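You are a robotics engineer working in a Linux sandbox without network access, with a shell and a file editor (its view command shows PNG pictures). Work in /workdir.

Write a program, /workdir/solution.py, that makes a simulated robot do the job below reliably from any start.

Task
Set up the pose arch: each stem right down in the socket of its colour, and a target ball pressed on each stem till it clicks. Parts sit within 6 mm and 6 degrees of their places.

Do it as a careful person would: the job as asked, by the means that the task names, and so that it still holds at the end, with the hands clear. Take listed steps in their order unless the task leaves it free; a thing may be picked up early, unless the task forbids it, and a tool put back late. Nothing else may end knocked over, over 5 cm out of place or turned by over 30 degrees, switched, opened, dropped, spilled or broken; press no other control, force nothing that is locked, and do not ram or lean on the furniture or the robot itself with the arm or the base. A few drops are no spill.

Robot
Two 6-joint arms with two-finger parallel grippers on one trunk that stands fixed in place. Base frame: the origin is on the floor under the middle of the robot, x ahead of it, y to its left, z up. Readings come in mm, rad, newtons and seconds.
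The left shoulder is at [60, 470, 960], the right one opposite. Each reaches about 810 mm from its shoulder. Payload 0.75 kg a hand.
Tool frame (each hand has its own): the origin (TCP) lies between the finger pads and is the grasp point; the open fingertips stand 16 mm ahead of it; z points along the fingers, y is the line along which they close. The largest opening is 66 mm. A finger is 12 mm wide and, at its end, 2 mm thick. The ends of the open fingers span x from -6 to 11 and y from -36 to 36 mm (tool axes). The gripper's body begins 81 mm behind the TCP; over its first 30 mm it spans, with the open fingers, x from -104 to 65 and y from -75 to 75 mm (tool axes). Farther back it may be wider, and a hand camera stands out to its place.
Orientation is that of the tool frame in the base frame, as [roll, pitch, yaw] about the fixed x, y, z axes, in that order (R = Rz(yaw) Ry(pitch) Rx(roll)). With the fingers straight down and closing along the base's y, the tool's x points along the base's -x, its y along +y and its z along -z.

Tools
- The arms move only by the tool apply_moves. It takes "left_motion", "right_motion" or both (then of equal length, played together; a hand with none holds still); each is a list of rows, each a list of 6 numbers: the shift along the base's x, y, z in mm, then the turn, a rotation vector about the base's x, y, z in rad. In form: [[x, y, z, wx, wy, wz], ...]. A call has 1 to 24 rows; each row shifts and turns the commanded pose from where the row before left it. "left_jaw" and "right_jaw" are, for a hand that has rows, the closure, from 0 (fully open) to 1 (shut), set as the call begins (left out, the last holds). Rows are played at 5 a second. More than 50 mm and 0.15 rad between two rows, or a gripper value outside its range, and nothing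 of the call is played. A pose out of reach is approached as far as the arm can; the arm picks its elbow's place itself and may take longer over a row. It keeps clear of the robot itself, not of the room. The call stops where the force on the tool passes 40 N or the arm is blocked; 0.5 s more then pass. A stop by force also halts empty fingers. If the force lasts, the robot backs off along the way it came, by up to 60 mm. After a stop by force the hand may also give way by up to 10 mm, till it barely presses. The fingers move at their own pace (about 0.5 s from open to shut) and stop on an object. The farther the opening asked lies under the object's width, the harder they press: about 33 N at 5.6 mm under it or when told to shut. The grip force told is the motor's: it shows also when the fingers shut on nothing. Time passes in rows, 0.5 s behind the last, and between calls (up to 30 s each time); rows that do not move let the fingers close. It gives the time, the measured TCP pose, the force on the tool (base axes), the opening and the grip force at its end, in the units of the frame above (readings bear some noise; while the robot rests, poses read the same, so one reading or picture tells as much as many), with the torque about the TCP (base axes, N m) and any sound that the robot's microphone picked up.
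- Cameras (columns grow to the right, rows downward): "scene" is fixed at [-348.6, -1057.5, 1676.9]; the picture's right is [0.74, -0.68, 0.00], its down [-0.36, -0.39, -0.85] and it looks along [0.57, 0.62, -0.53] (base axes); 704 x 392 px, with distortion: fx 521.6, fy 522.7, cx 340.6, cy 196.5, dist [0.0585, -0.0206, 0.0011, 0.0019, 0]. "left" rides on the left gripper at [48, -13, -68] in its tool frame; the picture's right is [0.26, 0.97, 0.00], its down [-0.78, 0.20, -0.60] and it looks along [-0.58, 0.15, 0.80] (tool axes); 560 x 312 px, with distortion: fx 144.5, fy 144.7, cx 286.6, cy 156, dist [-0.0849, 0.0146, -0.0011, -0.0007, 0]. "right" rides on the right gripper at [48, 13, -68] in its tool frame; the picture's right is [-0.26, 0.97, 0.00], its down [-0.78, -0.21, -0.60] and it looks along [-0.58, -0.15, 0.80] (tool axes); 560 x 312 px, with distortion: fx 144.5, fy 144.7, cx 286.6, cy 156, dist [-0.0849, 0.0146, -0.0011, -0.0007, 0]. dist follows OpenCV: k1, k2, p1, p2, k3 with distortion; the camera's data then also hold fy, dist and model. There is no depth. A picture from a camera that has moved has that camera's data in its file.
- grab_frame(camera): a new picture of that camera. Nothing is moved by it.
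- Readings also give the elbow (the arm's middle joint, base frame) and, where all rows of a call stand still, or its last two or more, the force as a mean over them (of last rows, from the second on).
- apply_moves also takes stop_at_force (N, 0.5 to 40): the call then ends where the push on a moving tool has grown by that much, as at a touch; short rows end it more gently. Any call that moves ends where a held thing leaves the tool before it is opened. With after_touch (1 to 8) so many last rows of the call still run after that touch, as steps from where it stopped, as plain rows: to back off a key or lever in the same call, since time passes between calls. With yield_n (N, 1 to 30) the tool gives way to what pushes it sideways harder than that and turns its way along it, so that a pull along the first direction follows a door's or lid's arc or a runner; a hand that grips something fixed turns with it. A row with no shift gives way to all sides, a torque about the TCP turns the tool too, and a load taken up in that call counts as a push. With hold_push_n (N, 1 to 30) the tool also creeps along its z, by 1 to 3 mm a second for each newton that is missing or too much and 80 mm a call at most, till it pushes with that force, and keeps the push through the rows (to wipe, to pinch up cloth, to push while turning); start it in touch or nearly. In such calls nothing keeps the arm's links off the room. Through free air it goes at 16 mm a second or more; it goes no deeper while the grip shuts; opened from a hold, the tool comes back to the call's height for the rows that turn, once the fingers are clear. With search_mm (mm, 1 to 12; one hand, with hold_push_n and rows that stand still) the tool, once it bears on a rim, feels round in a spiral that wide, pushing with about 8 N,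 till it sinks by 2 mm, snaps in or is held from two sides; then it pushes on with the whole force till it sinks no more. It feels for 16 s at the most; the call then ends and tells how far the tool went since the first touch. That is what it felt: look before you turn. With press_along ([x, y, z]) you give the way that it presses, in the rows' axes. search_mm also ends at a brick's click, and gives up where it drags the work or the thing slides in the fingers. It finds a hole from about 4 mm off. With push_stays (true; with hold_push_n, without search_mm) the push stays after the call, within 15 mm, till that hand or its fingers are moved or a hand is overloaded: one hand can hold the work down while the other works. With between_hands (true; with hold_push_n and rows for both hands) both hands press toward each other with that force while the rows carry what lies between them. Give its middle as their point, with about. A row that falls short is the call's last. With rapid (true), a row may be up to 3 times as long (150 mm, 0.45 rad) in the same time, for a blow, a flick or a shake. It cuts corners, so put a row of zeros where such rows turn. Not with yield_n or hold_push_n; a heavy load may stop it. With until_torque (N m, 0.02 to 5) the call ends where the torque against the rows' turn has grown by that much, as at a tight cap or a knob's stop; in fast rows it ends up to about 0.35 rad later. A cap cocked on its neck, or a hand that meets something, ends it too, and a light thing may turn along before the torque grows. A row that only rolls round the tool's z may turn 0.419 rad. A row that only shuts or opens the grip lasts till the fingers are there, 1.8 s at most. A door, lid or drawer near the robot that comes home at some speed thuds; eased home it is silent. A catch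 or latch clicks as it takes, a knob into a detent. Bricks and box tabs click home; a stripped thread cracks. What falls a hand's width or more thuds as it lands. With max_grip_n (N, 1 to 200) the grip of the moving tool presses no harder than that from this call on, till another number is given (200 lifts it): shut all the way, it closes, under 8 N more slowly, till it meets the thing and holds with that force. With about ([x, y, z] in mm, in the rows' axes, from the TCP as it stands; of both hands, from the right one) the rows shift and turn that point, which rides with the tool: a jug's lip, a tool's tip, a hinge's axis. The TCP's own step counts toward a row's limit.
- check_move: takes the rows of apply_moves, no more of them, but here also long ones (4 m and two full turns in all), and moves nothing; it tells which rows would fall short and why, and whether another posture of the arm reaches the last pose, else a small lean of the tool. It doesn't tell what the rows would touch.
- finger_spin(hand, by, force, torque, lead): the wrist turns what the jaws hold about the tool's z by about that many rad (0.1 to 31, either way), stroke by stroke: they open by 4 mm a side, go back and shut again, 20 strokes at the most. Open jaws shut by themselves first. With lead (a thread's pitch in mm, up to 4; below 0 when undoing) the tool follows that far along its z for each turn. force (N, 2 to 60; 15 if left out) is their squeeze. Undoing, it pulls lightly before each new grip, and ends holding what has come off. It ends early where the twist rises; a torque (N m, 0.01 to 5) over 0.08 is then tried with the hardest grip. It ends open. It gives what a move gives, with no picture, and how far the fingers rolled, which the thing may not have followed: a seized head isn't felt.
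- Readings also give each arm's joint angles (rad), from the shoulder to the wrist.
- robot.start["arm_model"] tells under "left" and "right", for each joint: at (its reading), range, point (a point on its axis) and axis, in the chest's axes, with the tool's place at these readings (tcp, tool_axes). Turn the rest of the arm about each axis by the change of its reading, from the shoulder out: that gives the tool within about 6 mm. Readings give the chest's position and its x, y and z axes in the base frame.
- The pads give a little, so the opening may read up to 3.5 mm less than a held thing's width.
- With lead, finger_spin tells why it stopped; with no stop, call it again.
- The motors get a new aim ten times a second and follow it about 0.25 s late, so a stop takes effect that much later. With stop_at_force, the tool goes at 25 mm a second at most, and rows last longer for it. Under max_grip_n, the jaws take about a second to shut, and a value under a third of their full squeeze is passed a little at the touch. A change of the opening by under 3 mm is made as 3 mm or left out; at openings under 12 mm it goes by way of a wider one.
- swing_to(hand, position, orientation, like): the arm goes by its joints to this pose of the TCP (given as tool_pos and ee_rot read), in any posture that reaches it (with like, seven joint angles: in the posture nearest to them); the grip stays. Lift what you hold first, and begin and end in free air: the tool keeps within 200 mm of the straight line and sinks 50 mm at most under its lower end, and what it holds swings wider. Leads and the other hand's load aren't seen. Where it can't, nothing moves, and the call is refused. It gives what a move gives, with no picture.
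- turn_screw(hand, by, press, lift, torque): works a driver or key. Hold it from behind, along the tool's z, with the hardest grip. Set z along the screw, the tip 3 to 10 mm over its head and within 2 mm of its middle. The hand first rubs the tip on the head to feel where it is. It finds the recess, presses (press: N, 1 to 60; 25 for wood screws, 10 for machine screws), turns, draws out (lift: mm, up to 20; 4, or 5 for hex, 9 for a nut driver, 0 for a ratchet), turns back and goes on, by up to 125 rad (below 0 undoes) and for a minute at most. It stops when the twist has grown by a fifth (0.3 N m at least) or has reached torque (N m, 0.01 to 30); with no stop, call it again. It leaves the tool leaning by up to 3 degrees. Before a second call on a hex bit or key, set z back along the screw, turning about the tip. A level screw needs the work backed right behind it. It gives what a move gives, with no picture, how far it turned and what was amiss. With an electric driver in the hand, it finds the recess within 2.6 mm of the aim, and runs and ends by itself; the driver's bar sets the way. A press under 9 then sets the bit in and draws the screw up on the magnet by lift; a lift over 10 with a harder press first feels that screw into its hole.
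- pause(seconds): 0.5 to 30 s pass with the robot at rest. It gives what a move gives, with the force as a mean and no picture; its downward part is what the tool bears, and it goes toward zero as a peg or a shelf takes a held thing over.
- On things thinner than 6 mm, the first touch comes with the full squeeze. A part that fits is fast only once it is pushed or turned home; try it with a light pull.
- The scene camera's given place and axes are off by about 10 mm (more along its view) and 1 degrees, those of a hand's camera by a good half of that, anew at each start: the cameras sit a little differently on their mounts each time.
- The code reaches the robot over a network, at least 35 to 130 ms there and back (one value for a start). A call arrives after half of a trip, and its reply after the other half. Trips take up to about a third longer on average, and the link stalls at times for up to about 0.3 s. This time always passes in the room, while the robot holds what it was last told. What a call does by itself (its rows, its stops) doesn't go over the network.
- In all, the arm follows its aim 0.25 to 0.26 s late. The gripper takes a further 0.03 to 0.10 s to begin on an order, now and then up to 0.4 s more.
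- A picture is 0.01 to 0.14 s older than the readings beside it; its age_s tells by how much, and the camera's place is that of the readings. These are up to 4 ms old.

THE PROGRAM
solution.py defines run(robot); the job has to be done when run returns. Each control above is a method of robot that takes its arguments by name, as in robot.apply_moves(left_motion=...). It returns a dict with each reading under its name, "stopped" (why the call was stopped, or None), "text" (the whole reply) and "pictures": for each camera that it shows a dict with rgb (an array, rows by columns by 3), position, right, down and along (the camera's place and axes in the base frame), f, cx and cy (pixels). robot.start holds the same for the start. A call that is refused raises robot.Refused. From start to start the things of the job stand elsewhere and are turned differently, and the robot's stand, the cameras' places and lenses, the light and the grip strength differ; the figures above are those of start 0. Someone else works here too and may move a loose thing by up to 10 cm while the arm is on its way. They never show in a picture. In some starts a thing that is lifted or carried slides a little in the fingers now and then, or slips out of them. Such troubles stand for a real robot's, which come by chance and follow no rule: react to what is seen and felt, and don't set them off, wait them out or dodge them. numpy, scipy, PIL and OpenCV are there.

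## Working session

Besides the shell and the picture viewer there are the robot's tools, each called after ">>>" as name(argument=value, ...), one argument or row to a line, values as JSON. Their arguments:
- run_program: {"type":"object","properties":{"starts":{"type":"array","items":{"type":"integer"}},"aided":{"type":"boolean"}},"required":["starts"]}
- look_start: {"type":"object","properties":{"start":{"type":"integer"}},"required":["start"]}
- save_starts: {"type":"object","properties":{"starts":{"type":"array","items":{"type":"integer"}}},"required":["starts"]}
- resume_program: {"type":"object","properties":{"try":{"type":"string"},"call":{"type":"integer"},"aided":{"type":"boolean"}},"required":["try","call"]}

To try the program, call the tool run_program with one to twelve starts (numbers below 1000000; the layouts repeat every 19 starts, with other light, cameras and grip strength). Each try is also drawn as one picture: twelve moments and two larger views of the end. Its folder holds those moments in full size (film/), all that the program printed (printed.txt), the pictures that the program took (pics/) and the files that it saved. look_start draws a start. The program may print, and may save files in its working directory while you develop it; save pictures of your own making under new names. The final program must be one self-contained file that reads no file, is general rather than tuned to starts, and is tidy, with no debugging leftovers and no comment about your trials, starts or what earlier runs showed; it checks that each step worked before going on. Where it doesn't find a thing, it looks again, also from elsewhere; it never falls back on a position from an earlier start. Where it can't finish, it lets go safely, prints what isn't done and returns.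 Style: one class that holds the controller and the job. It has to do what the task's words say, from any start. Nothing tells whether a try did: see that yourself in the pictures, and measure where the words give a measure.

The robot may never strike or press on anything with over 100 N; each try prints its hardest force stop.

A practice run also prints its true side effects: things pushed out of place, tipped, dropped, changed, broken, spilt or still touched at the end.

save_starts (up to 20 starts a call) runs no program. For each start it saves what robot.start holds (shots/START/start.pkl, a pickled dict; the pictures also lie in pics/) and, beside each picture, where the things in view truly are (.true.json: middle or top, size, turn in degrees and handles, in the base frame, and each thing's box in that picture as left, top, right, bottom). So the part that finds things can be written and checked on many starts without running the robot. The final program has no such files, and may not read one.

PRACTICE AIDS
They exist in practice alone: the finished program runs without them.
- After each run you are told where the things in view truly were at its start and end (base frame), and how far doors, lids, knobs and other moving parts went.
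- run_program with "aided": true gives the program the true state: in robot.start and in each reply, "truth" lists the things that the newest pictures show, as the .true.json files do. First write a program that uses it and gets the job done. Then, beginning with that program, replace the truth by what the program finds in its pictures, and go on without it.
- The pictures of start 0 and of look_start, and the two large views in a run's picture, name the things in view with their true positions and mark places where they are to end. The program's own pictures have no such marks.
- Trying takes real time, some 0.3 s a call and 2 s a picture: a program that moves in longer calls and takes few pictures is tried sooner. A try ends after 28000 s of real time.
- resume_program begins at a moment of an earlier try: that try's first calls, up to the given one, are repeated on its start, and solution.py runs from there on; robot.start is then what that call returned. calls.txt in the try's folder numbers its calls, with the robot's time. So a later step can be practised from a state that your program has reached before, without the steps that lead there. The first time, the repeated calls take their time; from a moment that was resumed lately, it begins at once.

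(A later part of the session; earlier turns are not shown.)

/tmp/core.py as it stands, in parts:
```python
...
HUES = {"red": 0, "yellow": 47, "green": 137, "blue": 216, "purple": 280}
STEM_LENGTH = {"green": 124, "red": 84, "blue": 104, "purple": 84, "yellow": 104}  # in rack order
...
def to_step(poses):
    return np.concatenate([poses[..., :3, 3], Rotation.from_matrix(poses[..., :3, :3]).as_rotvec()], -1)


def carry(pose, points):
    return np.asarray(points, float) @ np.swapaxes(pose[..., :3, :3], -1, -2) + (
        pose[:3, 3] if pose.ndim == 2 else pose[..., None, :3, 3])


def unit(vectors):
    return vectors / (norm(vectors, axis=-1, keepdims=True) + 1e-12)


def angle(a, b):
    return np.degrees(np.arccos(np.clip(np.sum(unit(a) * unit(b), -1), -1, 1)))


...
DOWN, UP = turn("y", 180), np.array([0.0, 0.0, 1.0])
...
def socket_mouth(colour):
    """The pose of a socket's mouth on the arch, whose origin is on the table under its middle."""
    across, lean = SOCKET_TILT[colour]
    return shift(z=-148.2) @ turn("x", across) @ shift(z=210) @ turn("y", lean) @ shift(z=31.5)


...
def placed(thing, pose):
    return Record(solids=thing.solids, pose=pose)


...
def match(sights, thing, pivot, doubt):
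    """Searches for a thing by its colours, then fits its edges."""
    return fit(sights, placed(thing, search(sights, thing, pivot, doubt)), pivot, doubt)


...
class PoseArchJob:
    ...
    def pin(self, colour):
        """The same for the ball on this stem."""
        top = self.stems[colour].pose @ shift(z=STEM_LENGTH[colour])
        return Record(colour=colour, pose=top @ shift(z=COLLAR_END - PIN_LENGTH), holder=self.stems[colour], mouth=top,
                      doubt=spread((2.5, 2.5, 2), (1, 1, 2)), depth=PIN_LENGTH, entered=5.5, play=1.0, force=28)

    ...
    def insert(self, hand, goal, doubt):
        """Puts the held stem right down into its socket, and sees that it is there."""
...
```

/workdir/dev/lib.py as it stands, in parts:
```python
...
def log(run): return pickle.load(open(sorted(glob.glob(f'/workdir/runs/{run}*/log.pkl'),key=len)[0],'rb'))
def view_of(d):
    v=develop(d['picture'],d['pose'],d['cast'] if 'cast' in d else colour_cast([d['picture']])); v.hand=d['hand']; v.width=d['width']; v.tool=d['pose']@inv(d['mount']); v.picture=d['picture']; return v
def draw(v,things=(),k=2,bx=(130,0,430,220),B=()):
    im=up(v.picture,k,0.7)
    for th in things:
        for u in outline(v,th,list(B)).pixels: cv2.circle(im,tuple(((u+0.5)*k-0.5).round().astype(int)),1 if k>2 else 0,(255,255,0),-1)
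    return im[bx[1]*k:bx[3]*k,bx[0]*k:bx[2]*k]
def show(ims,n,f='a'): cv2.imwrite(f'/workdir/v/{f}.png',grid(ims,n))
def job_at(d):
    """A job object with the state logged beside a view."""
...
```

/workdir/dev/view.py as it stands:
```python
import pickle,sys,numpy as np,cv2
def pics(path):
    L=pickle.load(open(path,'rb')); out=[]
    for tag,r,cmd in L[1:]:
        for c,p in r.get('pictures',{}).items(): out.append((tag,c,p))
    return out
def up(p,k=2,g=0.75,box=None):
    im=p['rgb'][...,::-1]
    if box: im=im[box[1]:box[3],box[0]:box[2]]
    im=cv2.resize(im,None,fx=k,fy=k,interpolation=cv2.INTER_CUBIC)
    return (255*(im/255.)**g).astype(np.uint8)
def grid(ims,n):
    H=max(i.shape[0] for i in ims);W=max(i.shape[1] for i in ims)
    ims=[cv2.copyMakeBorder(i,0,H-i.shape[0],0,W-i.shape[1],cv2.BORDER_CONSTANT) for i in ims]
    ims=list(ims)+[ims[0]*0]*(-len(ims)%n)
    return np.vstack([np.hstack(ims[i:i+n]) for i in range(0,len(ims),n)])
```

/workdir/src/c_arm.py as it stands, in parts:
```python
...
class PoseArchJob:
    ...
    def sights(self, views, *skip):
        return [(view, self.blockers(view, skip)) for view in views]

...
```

>>> resume_program(
  try="021_start1",
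  call=357,
  aided=true,
)

```text
start 1: the program ran to its end; ended at 606 s after 52 calls; force stops 0; side effects: arch ball1 is still touched; picture: runs/027_start1/film.png
truly, at the start (base frame, mm): red stem middle [370.0, 125.0, 788.0], turned -90.0 degrees; yellow stem middle [370.0, 260.0, 798.0], turned -90.0 degrees; green stem middle [370.0, 80.0, 808.0], turned -90.0 degrees; blue stem middle [370.0, 170.0, 798.0], turned -90.0 degrees; purple stem middle [370.0, 215.0, 788.0], turned -90.0 degrees; target ball middle [393.0, -146.0, 753.0], turned -114.0 degrees; target ball middle [418.0, -273.0, 753.0], turned 33.0 degrees; target ball middle [500.0, -433.0, 753.0], turned 110.0 degrees; target ball middle [436.0, -415.0, 753.0], turned -36.0 degrees; target ball middle [304.0, -364.0, 753.0], turned 152.0 degrees
truly, at the end (base frame, mm): red stem middle [510.0, 31.0, 799.0], turned -90.0 degrees; yellow stem middle [492.0, -38.0, 842.0], turned -90.0 degrees; green stem middle [510.0, -120.0, 868.0], turned -90.0 degrees; blue stem middle [494.0, -202.0, 843.0], turned 175.0 degrees; purple stem middle [510.0, -271.0, 799.0], turned -90.0 degrees; target ball middle [510.0, -120.0, 940.0], turned 171.0 degrees; target ball middle [471.0, -222.0, 907.0], turned -73.0 degrees; target ball middle [500.0, -433.0, 753.0], turned 110.0 degrees; target ball middle [436.0, -415.0, 753.0], turned -36.0 degrees; target ball middle [304.0, -364.0, 753.0], turned 152.0 degrees; leaflet middle [739.0, -161.0, 873.0], turned -96.0 degrees
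  aim 22.0 28.0 [ 0.67 -1.89  1.07 -0.28  0.11 -1.01]
  grip 0.70 [-0.43 -0.01 -0.07  0.71  0.31 -1.75] 
  aim 73.0 106.0 [-0.63 -1.1   1.75 -0.55 -1.32 -1.82]
  aim 112.0 155.0 [-0.66 -1.3   1.74 -0.36 -1.7  -1.91]
cmd 4 0 10 at [ 3.36 -0.1  10.9 ] F 7.3
cmd 4 0 7.5 at [ 3.24  2.07 10.68] F 9.6
cmd 3 0 7.5 at [ 2.23  0.41 10.52] F 5.1
cmd 2 0 7.5 at [ 0.97  1.1  10.32] F 7.1
cmd 1 0 7.5 at [ 0.91  0.85 10.48] F -0.9
cmd 0 0 7.5 at [ 0.08  1.57 10.44] F 12.4
cmd -1 0 7.5 at [ 0.    1.36 10.34] F 6.9
cmd -2 0 7.5 at [-0.9   1.81 10.26] F 10.6
cmd -3 0 7.5 at [-2.1   1.68 10.48] F -4.2
cmd -4 0 7.5 at [-2.47  1.9  10.43] F 7.4
cmd -5 0 7.5 at [-3.11  2.48 10.6 ] F 10.8
cmd -6 0 7.5 at [-4.72  2.67 10.45] F 9.8
cmd -7 0 7.5 at [-5.17  2.7  10.13] F 9.7
cmd 4 -1.2 10 at [ 3.14 -1.25 10.83] F 7.6
cmd 4 -1.2 7.5 at [ 3.06  0.6  10.68] F 9.3
cmd 3 -1.2 7.5 at [ 2.55  0.08 10.53] F 6.2
cmd 2 -1.2 7.5 at [ 1.68 -0.44 10.64] F 5.6
cmd 1 -1.2 7.5 at [ 1.33 -0.49 10.6 ] F 9.1
cmd 0 -1.2 7.5 at [ 1.14 -0.34 10.37] F 8.7
cmd -1 -1.2 7.5 at [ 0.71  0.32 10.37] F 1.4
cmd -2 -1.2 7.5 at [ 0.47  0.83 10.33] F 10.4
cmd -3 -1.2 7.5 at [-0.33  0.99 10.46] F 11.4
cmd -4 -1.2 7.5 at [-1.41  1.14 10.41] F 9.8
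cmd -5 -1.2 7.5 at [-2.8   1.13 10.05] F 8.4
cmd -6 -1.2 7.5 at [-3.88  1.44 10.22] F 4.2
cmd -7 -1.2 7.5 at [-4.27  1.28 10.12] F 4.8
cmd 4 1.2 10 at [ 3.47  1.62 10.77] F 8.4
cmd 4 1.2 7.5 at [ 3.61  3.27 10.71] F 10.4
cmd 3 1.2 7.5 at [ 1.85  2.74 10.75] F 9.1
cmd 2 1.2 7.5 at [ 1.15  2.83 10.58] F 9.1
cmd 1 1.2 7.5 at [ 0.96  2.97 10.6 ] F 6.5
cmd 0 1.2 7.5 at [ 0.29  3.17 10.72] F 8.7
cmd -1 1.2 7.5 at [-0.07  3.38 10.68] F 9.7
cmd -2 1.2 7.5 at [-0.29  3.17 10.48] F 8.4
cmd -3 1.2 7.5 at [-0.48  3.28 10.43] F 8.1
cmd -4 1.2 7.5 at [-2.63  3.29 10.34] F 9.9
cmd -5 1.2 7.5 at [-2.86  3.09 10.31] F 5.4
cmd -6 1.2 7.5 at [-4.33  3.27 10.23] F 9.7
cmd -7 1.2 7.5 at [-4.53  3.42 10.26] F 1.4
```

```bash
cd /workdir; cat runs/$(ls runs | tail -1)/printed.txt
```

```text
  aim 22.0 28.0 [ 0.67 -1.89  1.07 -0.28  0.11 -1.01]
  grip 0.70 [-0.43 -0.01 -0.07  0.71  0.31 -1.75] 
  aim 73.0 106.0 [-0.63 -1.1   1.75 -0.55 -1.32 -1.82]
  aim 112.0 155.0 [-0.66 -1.3   1.74 -0.36 -1.7  -1.91]
cmd 4 0 10 at [ 3.36 -0.1  10.9 ] F 7.3
cmd 4 0 7.5 at [ 3.24  2.07 10.68] F 9.6
cmd 3 0 7.5 at [ 2.23  0.41 10.52] F 5.1
cmd 2 0 7.5 at [ 0.97  1.1  10.32] F 7.1
cmd 1 0 7.5 at [ 0.91  0.85 10.48] F -0.9
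cmd 0 0 7.5 at [ 0.08  1.57 10.44] F 12.4
cmd -1 0 7.5 at [ 0.    1.36 10.34] F 6.9
cmd -2 0 7.5 at [-0.9   1.81 10.26] F 10.6
cmd -3 0 7.5 at [-2.1   1.68 10.48] F -4.2
cmd -4 0 7.5 at [-2.47  1.9  10.43] F 7.4
cmd -5 0 7.5 at [-3.11  2.48 10.6 ] F 10.8
cmd -6 0 7.5 at [-4.72  2.67 10.45] F 9.8
cmd -7 0 7.5 at [-5.17  2.7  10.13] F 9.7
cmd 4 -1.2 10 at [ 3.14 -1.25 10.83] F 7.6
cmd 4 -1.2 7.5 at [ 3.06  0.6  10.68] F 9.3
cmd 3 -1.2 7.5 at [ 2.55  0.08 10.53] F 6.2
cmd 2 -1.2 7.5 at [ 1.68 -0.44 10.64] F 5.6
cmd 1 -1.2 7.5 at [ 1.33 -0.49 10.6 ] F 9.1
cmd 0 -1.2 7.5 at [ 1.14 -0.34 10.37] F 8.7
cmd -1 -1.2 7.5 at [ 0.71  0.32 10.37] F 1.4
cmd -2 -1.2 7.5 at [ 0.47  0.83 10.33] F 10.4
cmd -3 -1.2 7.5 at [-0.33  0.99 10.46] F 11.4
cmd -4 -1.2 7.5 at [-1.41  1.14 10.41] F 9.8
cmd -5 -1.2 7.5 at [-2.8   1.13 10.05] F 8.4
cmd -6 -1.2 7.5 at [-3.88  1.44 10.22] F 4.2
cmd -7 -1.2 7.5 at [-4.27  1.28 10.12] F 4.8
cmd 4 1.2 10 at [ 3.47  1.62 10.77] F 8.4
cmd 4 1.2 7.5 at [ 3.61  3.27 10.71] F 10.4
cmd 3 1.2 7.5 at [ 1.85  2.74 10.75] F 9.1
cmd 2 1.2 7.5 at [ 1.15  2.83 10.58] F 9.1
cmd 1 1.2 7.5 at [ 0.96  2.97 10.6 ] F 6.5
cmd 0 1.2 7.5 at [ 0.29  3.17 10.72] F 8.7
cmd -1 1.2 7.5 at [-0.07  3.38 10.68] F 9.7
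cmd -2 1.2 7.5 at [-0.29  3.17 10.48] F 8.4
cmd -3 1.2 7.5 at [-0.48  3.28 10.43] F 8.1
cmd -4 1.2 7.5 at [-2.63  3.29 10.34] F 9.9
cmd -5 1.2 7.5 at [-2.86  3.09 10.31] F 5.4
cmd -6 1.2 7.5 at [-4.33  3.27 10.23] F 9.7
cmd -7 1.2 7.5 at [-4.53  3.42 10.26] F 1.4
```

```bash
cd /workdir; cat /tmp/q2.py; sed -n 60,245p src/b_vis.py
```

```text
import sys; sys.path.insert(0,'/workdir/dev')
from lib import *
for run in sys.argv[1:]:
  V,M=log(run)
  print(run)
  for i,d in enumerate(V):
    if d['by'][0]=='press' and V[i+1]['by'][0]!='press' if i+1<len(V) else False:
        tool=d['pose']@inv(d['mount']); ball=tool@d['grip']
        st=[(n,p) for n,s,p in V[i+1]['things'] if 'stem' in n and p is not None]
        n,p=min(st,key=lambda t:norm(carry(t[1],[0,0,STEM_LENGTH[t[0].split()[0]]])-carry(ball,[0,0,-24])))
        L=STEM_LENGTH[n.split()[0]]
        tb=min([t for t in d['truth'] if t['name']=='target ball'],key=lambda t:norm(np.array(t['centre'])-ball[:3,3]))
        ts=[t for t in d['truth'] if t['name']==n]
        if not ts: continue
        ts=ts[0]
        ax=socket_mouth(n.split()[0])[:3,2]; tl=np.radians({'g':0,'y':26.7,'b':26.7,'r':37.1,'p':37.1}[n[0]]); ax=np.r_[unit(ax[:2])*np.sin(tl),np.cos(tl)]
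        rel_t=np.array(tb['centre'])-(np.array(ts['centre'])+ax*L/2)
        rel_e=carry(ball,[0,0,-5])-carry(p,[0,0,L])
        e=rel_e-rel_t
        cam=d['pose'][:3,3]-carry(p,[0,0,L]); s=unit(cam-ax*(cam@ax)); a=np.cross(ax,s)
        print(d['call'],d['hand'],n[:6],'err(toward cam,across,axial)',np.array([e@s,e@a,e@ax]),'tilt est %.1f true %d'%(angle(ball[:3,2],UP),tb['tilt']),'stemtilt est %.1f true %d'%(angle(p[:3,2],UP),ts['tilt']),'grip',to_step(d['grip'])[:3],'slant %.0f'%angle(-d['grip'][:3,2],UP))

def hidden(view, points, things):
    """Which points lie behind, or inside, one of these things."""
    covered = np.zeros(len(points), bool)
    for thing in things:
        back = inv(thing.pose)
        local, eye = carry(back, points), carry(back, view.pose[:3, 3])
        sight = unit(local - eye)
        for body in thing.solids:
            near = norm(np.cross(sight, body.centre - eye), axis=1) < body.radius
            if near.any():
                height = local[near] @ body.planes[:, :3].T + body.planes[:, 3] + 0.3
                rate = (eye - local[near]) @ body.planes[:, :3].T
                crossing = -height / np.where(rate == 0, 1e-9, rate)
                enters = np.where(rate < 0, crossing, 0).max(1)
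                covered[near] |= np.maximum(enters, 0) < np.minimum(np.where(rate >= 0, crossing, 1).min(1), 1)
    return covered


def outline(view, thing, blockers, spacing=2.5):
    """Points on the edges of a thing that the camera sees, and the way across each edge in the picture."""
    eye = carry(inv(thing.pose), view.pose[:3, 3])
    rows = []
    for number, body in enumerate(thing.solids):
        if body.look:
            facing = ((eye - body.ends[:, :1]) * body.normals).sum(2) > 0
            rim = facing[:, 0] != facing[:, 1]
            crease = facing.all(1) & (body.normals.prod(1).sum(1) < 0.9) & (body.look != "dark")
            sight = unit(body.ends - eye)
            length = (rim | crease) * np.radians(angle(sight[:, 0], sight[:, 1])) * view.focal[0] / spacing
            total = np.cumsum(length)
            marks = np.arange(0.5, total[-1])
            edge = np.searchsorted(total, marks)
            along = body.ends[edge, 1] - body.ends[edge, 0]
            point = body.ends[edge, 1] - along * ((total[edge] - marks) / length[edge])[:, None]
            rows.append(np.c_[point, unit(along), body.normals[edge].sum(1), rim[edge], np.full(len(edge), number)])
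    rows = np.vstack(rows)
    rows = rows[in_frame(view, project(view, carry(thing.pose, rows[:, :3])))]
    rows = rows[~hidden(view, carry(thing.pose, rows[:, :3]), [thing] + blockers)]
    pixels, ahead, outside = (project(view, carry(thing.pose, rows[:, :3] + 0.1 * way))
                              for way in (0, rows[:, 3:6], rows[:, 6:9]))
    across = unit(ahead - pixels)[:, ::-1] * (1, -1)
    across *= np.where(((outside - pixels) * across).sum(1) < 0, -1, 1)[:, None]
    # Edges that run side by side within the blur can't be told apart.
    i, j = cKDTree(pixels).query_pairs(3.5, output_type="ndarray").T
    apart = np.abs(((pixels[i] - pixels[j]) * across[i]).sum(1))
    twins = (np.abs((across[i] * across[j]).sum(1)) > 0.97) & (apart > 0.6) & (apart < 2.7)
    keep = ~np.isin(np.arange(len(rows)), np.r_[i[twins], j[twins]])
    part = rows[keep, 10].astype(int)
    return Record(points=rows[keep, :3], pixels=pixels[keep], across=across[keep], rim=rows[keep, 9] > 0, part=part,
                  looks=np.array([body.look or "" for body in thing.solids])[part])


def find_edges(view, marks, reach):
    """For each point of an outline, the nearest fitting edge in the picture and how much it counts."""
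    offsets = np.arange(-reach - 2.5, reach + 2.6, 0.5)
    line = marks.pixels[:, None] + offsets[:, None] * marks.across[:, None]
    sideways = (marks.across[:, ::-1] * (1, -1))[:, None]
    profile = np.maximum(sum(sample(view.image, line + k * sideways) for k in (-1, 0, 1)) / 3, 0)
    slope = 2 * gaussian_filter1d(profile, 1.2, axis=1, order=1)
    strength = norm(slope, axis=2)
    peak = (strength >= np.roll(strength, 1, 1)) & (strength > np.roll(strength, -1, 1)) & (np.abs(offsets) <= reach)
    merit = peak * (strength > 3) * np.minimum(strength, 25) ** 0.7 * np.exp(-2 * (offsets / reach) ** 2)
    merit[marks.looks == "dark"] *= slope[marks.looks == "dark"].sum(2) > 12
    for colour in set(marks.looks) & set(HUES):
        these = marks.looks == colour
        painted = sample(view.colours[colour], line[these]) > 0.5
        merit[these] *= np.roll(painted, 4, 1) & (np.roll(painted, -5, 1) != marks.rim[these, None])
    row, column = np.arange(len(line)), np.clip(merit.argmax(1), 2, len(offsets) - 3)
    worth = (merit.max(1, initial=0) > 0) * np.minimum(strength[row, column] / 12, 1)
    # Blur mixes light, not grey values, so the exact place is taken from the picture without its gamma.
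    strength = norm(gaussian_filter1d(profile ** 1.6, 1.2, axis=1, order=1), axis=2)
    column += np.argmax([strength[row, column + k] for k in (-1, 0, 1)], 0) - 1
    before, at, after = (strength[row, column + k] for k in (-1, 0, 1))
    fine = np.clip(0.25 * (before - after) / np.minimum(before - 2 * at + after, -1e-6), -0.5, 0.5)
    return marks.pixels + (offsets[column] + fine)[:, None] * marks.across, worth


def placed(thing, pose):
    return Record(solids=thing.solids, pose=pose)


def search(sights, thing, pivot, doubt):
    """The pose, within about doubt (in the pivot's frame), that best lays a thing on its colours.

    Each of the sights is a picture and the things that may be in the way in it.
    """
    outlines = [(view, outline(view, thing, blockers)) for view, blockers in sights]
    rims = [(view, colour, marks.points[these], marks.across[these]) for view, marks in outlines
            for colour in sorted(set(marks.looks) & set(view.colours)) for these in [(marks.looks == colour) & marks.rim]]
    mean, width, random = np.zeros(6), doubt, np.random.default_rng(0)
    for blur in (3, 3, 2.5, 2, 1.5, 1.5, 1, 1, 1) if rims else ():
        steps = mean + width * random.normal(size=(250, 6))
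        poses = pivot @ from_step(steps) @ inv(pivot) @ thing.pose
        merit = -((steps / doubt) ** 2).sum(1)
        for view, colour, points, across in rims:
            layer = cv2.GaussianBlur(view.colours[colour], (0, 0), blur)
            pixels, across = project(view, carry(poses, points)), (blur + 1) * across
            merit += (sample(layer, pixels - across) - sample(layer, pixels + across)).sum(1) * blur
        best = steps[np.argsort(-merit)[:20]]
        mean, width = best[:10].mean(0), (width + best.std(0)) / 2
    return pivot @ from_step(mean) @ inv(pivot) @ thing.pose


def fit(sights, thing, pivot, doubt, reaches=(5, 4, 3, 2)):
    """Fits a thing's edges to the sights, keeping within about doubt of its pose.

    Gives the pose, the information on it (in the pivot's frame), and for each of the thing's solids
    the number of edge points in sight and the number that met an edge.
    """
    start, total = inv(pivot) @ thing.pose, np.zeros(6)
    for reach in reaches:
        moved = placed(thing, pivot @ from_step(total) @ start)
        found = [(view, marks, *find_edges(view, marks, reach))
                 for view, marks in ((view, outline(view, moved, blockers)) for view, blockers in sights)]
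        for _ in range(3):
            errors, slopes = [], []
            for view, marks, edges, _ in found:
                local = carry(from_step(total) @ start, marks.points)
                error = [((project(view, carry(pivot, local + way)) - edges) * marks.across).sum(1)
                         for way in np.vstack([np.zeros(3), 0.01 * np.eye(3)])]
                slope = (np.array(error[1:]) - error[0]).T / 0.01
                errors.append(error[0])
                slopes.append(np.c_[slope, np.cross(local - total[:3], slope)])
            error, slope, worth = np.concatenate(errors), np.vstack(slopes), np.concatenate([f[3] for f in found])
            weights = worth / (1 + (error / (0.35 * reach)) ** 2) ** 2 / 0.5 ** 2
            information = slope.T @ (slope * weights[:, None])
            total -= np.linalg.solve(information + np.diag(doubt ** -2.0), slope.T @ (weights * error) + total / doubt ** 2)
    part = np.concatenate([f[1].part for f in found])
    telling = np.concatenate([f[1].rim | (f[1].looks == "plain") for f in found])
    seen, met = (np.bincount(part, telling * w, len(thing.solids)) for w in (1, (worth > 0) & (np.abs(error) < 0.8)))
    return Record(pose=pivot @ from_step(total) @ start, information=information, seen=seen, met=met,
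                  count=met.sum(), share=met.sum() / max(seen.sum(), 1))


def match(sights, thing, pivot, doubt):
    """Searches for a thing by its colours, then fits its edges."""
    return fit(sights, placed(thing, search(sights, thing, pivot, doubt)), pivot, doubt)


def fixture_candidates(view, thing, count=4):
    """The likeliest poses on the table of a thing with several colours, facing the robot."""
    places = lattice(range(220, 720, 7), range(-450, 550, 7), 0)[:, :, 0]
    layers = {colour: cv2.GaussianBlur(cv2.dilate(layer, np.ones((3, 3))), (0, 0), 2) for colour, layer in view.colours.items()}
    yaws, merit = np.arange(-40, 41, 8), []
    for yaw in yaws:
        pose = shift(z=TABLE) @ turn("z", yaw)
        merit.append(0)
        for body in thing.solids:
            if body.look in HUES:
                pixels = project(view, places + carry(pose, body.centre + (0, 0, 10)))
                merit[-1] += sample(layers[body.look], pixels) * in_frame(view, pixels)
    merit = np.array(merit)
    peaks = np.argwhere((merit == maximum_filter(merit, (len(yaws), 7, 7))) & (merit > 1.2))
    peaks = sorted(peaks, key=lambda peak: -merit[tuple(peak)])[:count]
    return [shift(*places[row, column, :2], TABLE) @ turn("z", yaws[k]) for k, row, column in peaks]



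def best_placement(views, poses, corners, layer):
    """Of these poses, the one that best lays a flat shape on the high values of a map, and how well."""
    following = np.roll(corners, 1, 0)
    border = np.linspace(corners, following, 12)[1:-1]
    inward, merit = unit(corners.mean(0) - (corners + following) / 2), 0
    for view, margin in product(views, (4, 10)):
        pixels = project(view, carry(poses, np.array([border + margin * inward, border - margin * inward]).reshape(-1, 3)))
        free = (in_frame(view, pixels) & (sample(view.unmasked, pixels) > 0.5)).reshape(len(poses), 2, -1).all(1)
        inner, outer = sample(layer(view), pixels).reshape(len(poses), 2, -1).swapaxes(0, 1)
        merit += ((inner - outer) * free).mean(1) / 2
    return poses[np.argmax(merit)], merit.max()


def painted(view, colour, points, blockers):
    """For each point, whether the camera has it in sight, and whether it then shows this colour."""
    pixels = project(view, points)
    in_sight = in_frame(view, pixels) & (sample(view.unmasked, pixels) > 0.5)
    in_sight[in_sight] = ~hidden(view, points[in_sight], blockers)
    return in_sight, in_sight & (sample(view.colours[colour], pixels) > 0.5)


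def largest_cluster(points, reach):
    """The points within reach of the one that has the most neighbours."""
    if len(points) == 0:
        return points
    crowded = np.argmax(cKDTree(points).query_ball_point(points, reach / 2, return_length=True))
    return points[norm(points - points[crowded], axis=1) < reach]
```

```bash
cd /workdir; cat > /tmp/q2.py <<'E'
import sys; sys.path.insert(0,'/workdir/dev')
from lib import *
ims=[]
for run in sys.argv[1:]:
  V,M=log(run)
  print(run)
  for i,d in enumerate(V):
    if d['by'][:2]==['take_aim','press'] and i+1<len(V) and (V[i+1]['by'][0]!='take_aim' or V[i+1]['call']>d['call']+6):
        J=job_at(d); h=d['hand']
        tool=d['pose']@inv(d['mount']); ball=tool@d['grip']
        c=min(HUES,key=lambda c:norm(carry(J.stems[c].pose,[0,0,STEM_LENGTH[c]])-carry(ball,[0,0,-24])))
        goal=J.pin(c); views=[view_of(x) for x in V[i-3:i+1] if x['by'][0]=='take_aim' and x['call']>d['call']-12]
        f=match(J.sights(views,goal.holder),goal.holder,goal.mouth,goal.doubt); p=f.pose
        L=STEM_LENGTH[c]
        tb=min([t for t in d['truth'] if t['name']=='target ball'],key=lambda t:norm(np.array(t['centre'])-ball[:3,3]))
        ts=[t for t in d['truth'] if t['name']==c+' stem']
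        if not ts: continue
        ts=ts[0]
        ax=socket_mouth(c)[:3,2]; tl=np.radians({'g':0,'y':26.7,'b':26.7,'r':37.1,'p':37.1}[c[0]]); ax=np.r_[unit(ax[:2])*np.sin(tl),np.cos(tl)]
        top=(np.array(ts['centre'])+ax*L/2)
        cam=d['pose'][:3,3]-carry(p,[0,0,L]); s=unit(cam-ax*(cam@ax)); a=np.cross(s,ax); B=np.array([s,a,ax])
        eb=ball[:3,3]-tb['centre']; es=carry(p,[0,0,L])-top
        print(d['call'],h,c[:6],'ball-stem err',B@(eb-es),'ball',B@eb,'stem',B@es,'tilt est %.1f true %d'%(angle(ball[:3,2],UP),tb['tilt']),'stem %.1f %d'%(angle(p[:3,2],UP),ts['tilt']),'grip',to_step(d['grip'])[:3],'slant %.0f'%angle(-d['grip'][:3,2],UP))
        v=views[-1]
        ims.append(draw(v,[placed(J.arms[h].load,ball),placed(goal.holder,p)],4,(230,30,330,190)))
show(ims[:8],4)
E
python /tmp/q2.py 021_start1 021_start11
```

```text
021_start1
316 right green ball-stem err [-0.35 -0.38  5.19] ball [-1.12 -1.75  7.  ] stem [-0.77 -1.37  1.81] tilt est 0.9 true 1 stem 0.8 0 grip [ 3.24 -0.17  7.01] slant 75
364 right blue ball-stem err [-2.9   0.82  6.02] ball [-3.45 -1.12  9.05] stem [-0.55 -1.95  3.02] tilt est 27.0 true 26 stem 27.6 27 grip [ 0.74 -0.44 10.18] slant 76
429 right blue ball-stem err [-2.47  0.39  5.44] ball [-3.33 -1.55  8.49] stem [-0.86 -1.94  3.05] tilt est 27.1 true 26 stem 27.5 27 grip [ 0.75 -0.46 10.19] slant 76
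699 right yellow ball-stem err [-2.46 -0.81  5.71] ball [-2.44 -2.62  6.12] stem [ 0.02 -1.82  0.41] tilt est 26.7 true 27 stem 27.4 27 grip [ 2.06 -0.28  6.13] slant 75
764 right purple ball-stem err [0.98 0.18 5.33] ball [ 1.48 -0.55  8.97] stem [ 0.5  -0.73  3.63] tilt est 36.6 true 37 stem 37.1 37 grip [2.73 0.18 6.05] slant 74
860 right red ball-stem err [-0.21 -0.62  5.3 ] ball [-2.24 -2.85  5.92] stem [-2.03 -2.23  0.62] tilt est 36.3 true 37 stem 37.5 37 grip [ 2.67 -0.24  6.09] slant 89
928 right blue ball-stem err [-1.83 -0.4   5.48] ball [-2.96 -0.64  7.36] stem [-1.13 -0.24  1.88] tilt est 26.3 true 27 stem 27.1 27 grip [ 3.9  -0.22  4.83] slant 74
988 right blue ball-stem err [-1.65  0.54  5.37] ball [-2.84 -0.49  7.11] stem [-1.19 -1.03  1.74] tilt est 26.3 true 27 stem 27.9 27 grip [ 4.15 -0.32  4.48] slant 74
021_start11
423 left green ball-stem err [0.91 0.15 3.93] ball [ 4.29 -1.8   2.84] stem [ 3.38 -1.95 -1.09] tilt est 1.4 true 2 stem 0.4 0 grip [ 3.28 -0.03  8.1 ] slant 100
458 right blue ball-stem err [ 1.25 -0.79  5.  ] ball [ 4.72 -2.67  5.73] stem [ 3.46 -1.88  0.73] tilt est 26.5 true 25 stem 27.0 27 grip [2.88 0.33 6.91] slant 62
535 right blue ball-stem err [ 2.04 -0.12  4.5 ] ball [ 5.04 -2.93  5.27] stem [ 3.   -2.81  0.77] tilt est 27.4 true 26 stem 27.5 27 grip [2.78 0.28 6.99] slant 63
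642 left yellow ball-stem err [-0.76 -0.24  4.54] ball [3.32 1.15 3.53] stem [ 4.08  1.39 -1.01] tilt est 26.3 true 28 stem 27.0 27 grip [2.8  0.17 7.34] slant 77
715 right purple ball-stem err [ 0.75 -1.02  5.32] ball [ 4.98 -2.27  5.58] stem [ 4.23 -1.25  0.26] tilt est 37.3 true 38 stem 37.1 36 grip [3.15 0.09 9.77] slant 75
774 left red ball-stem err [0.06 0.17 4.98] ball [ 2.17 -1.26  2.05] stem [ 2.11 -1.43 -2.93] tilt est 36.2 true 37 stem 36.3 37 grip [3.99 0.18 7.62] slant 77
846 left red ball-stem err [ 0.58 -0.5   4.55] ball [ 1.88 -1.45  1.86] stem [ 1.3  -0.95 -2.69] tilt est 37.1 true 38 stem 37.3 37 grip [3.77 0.25 7.78] slant 78
```

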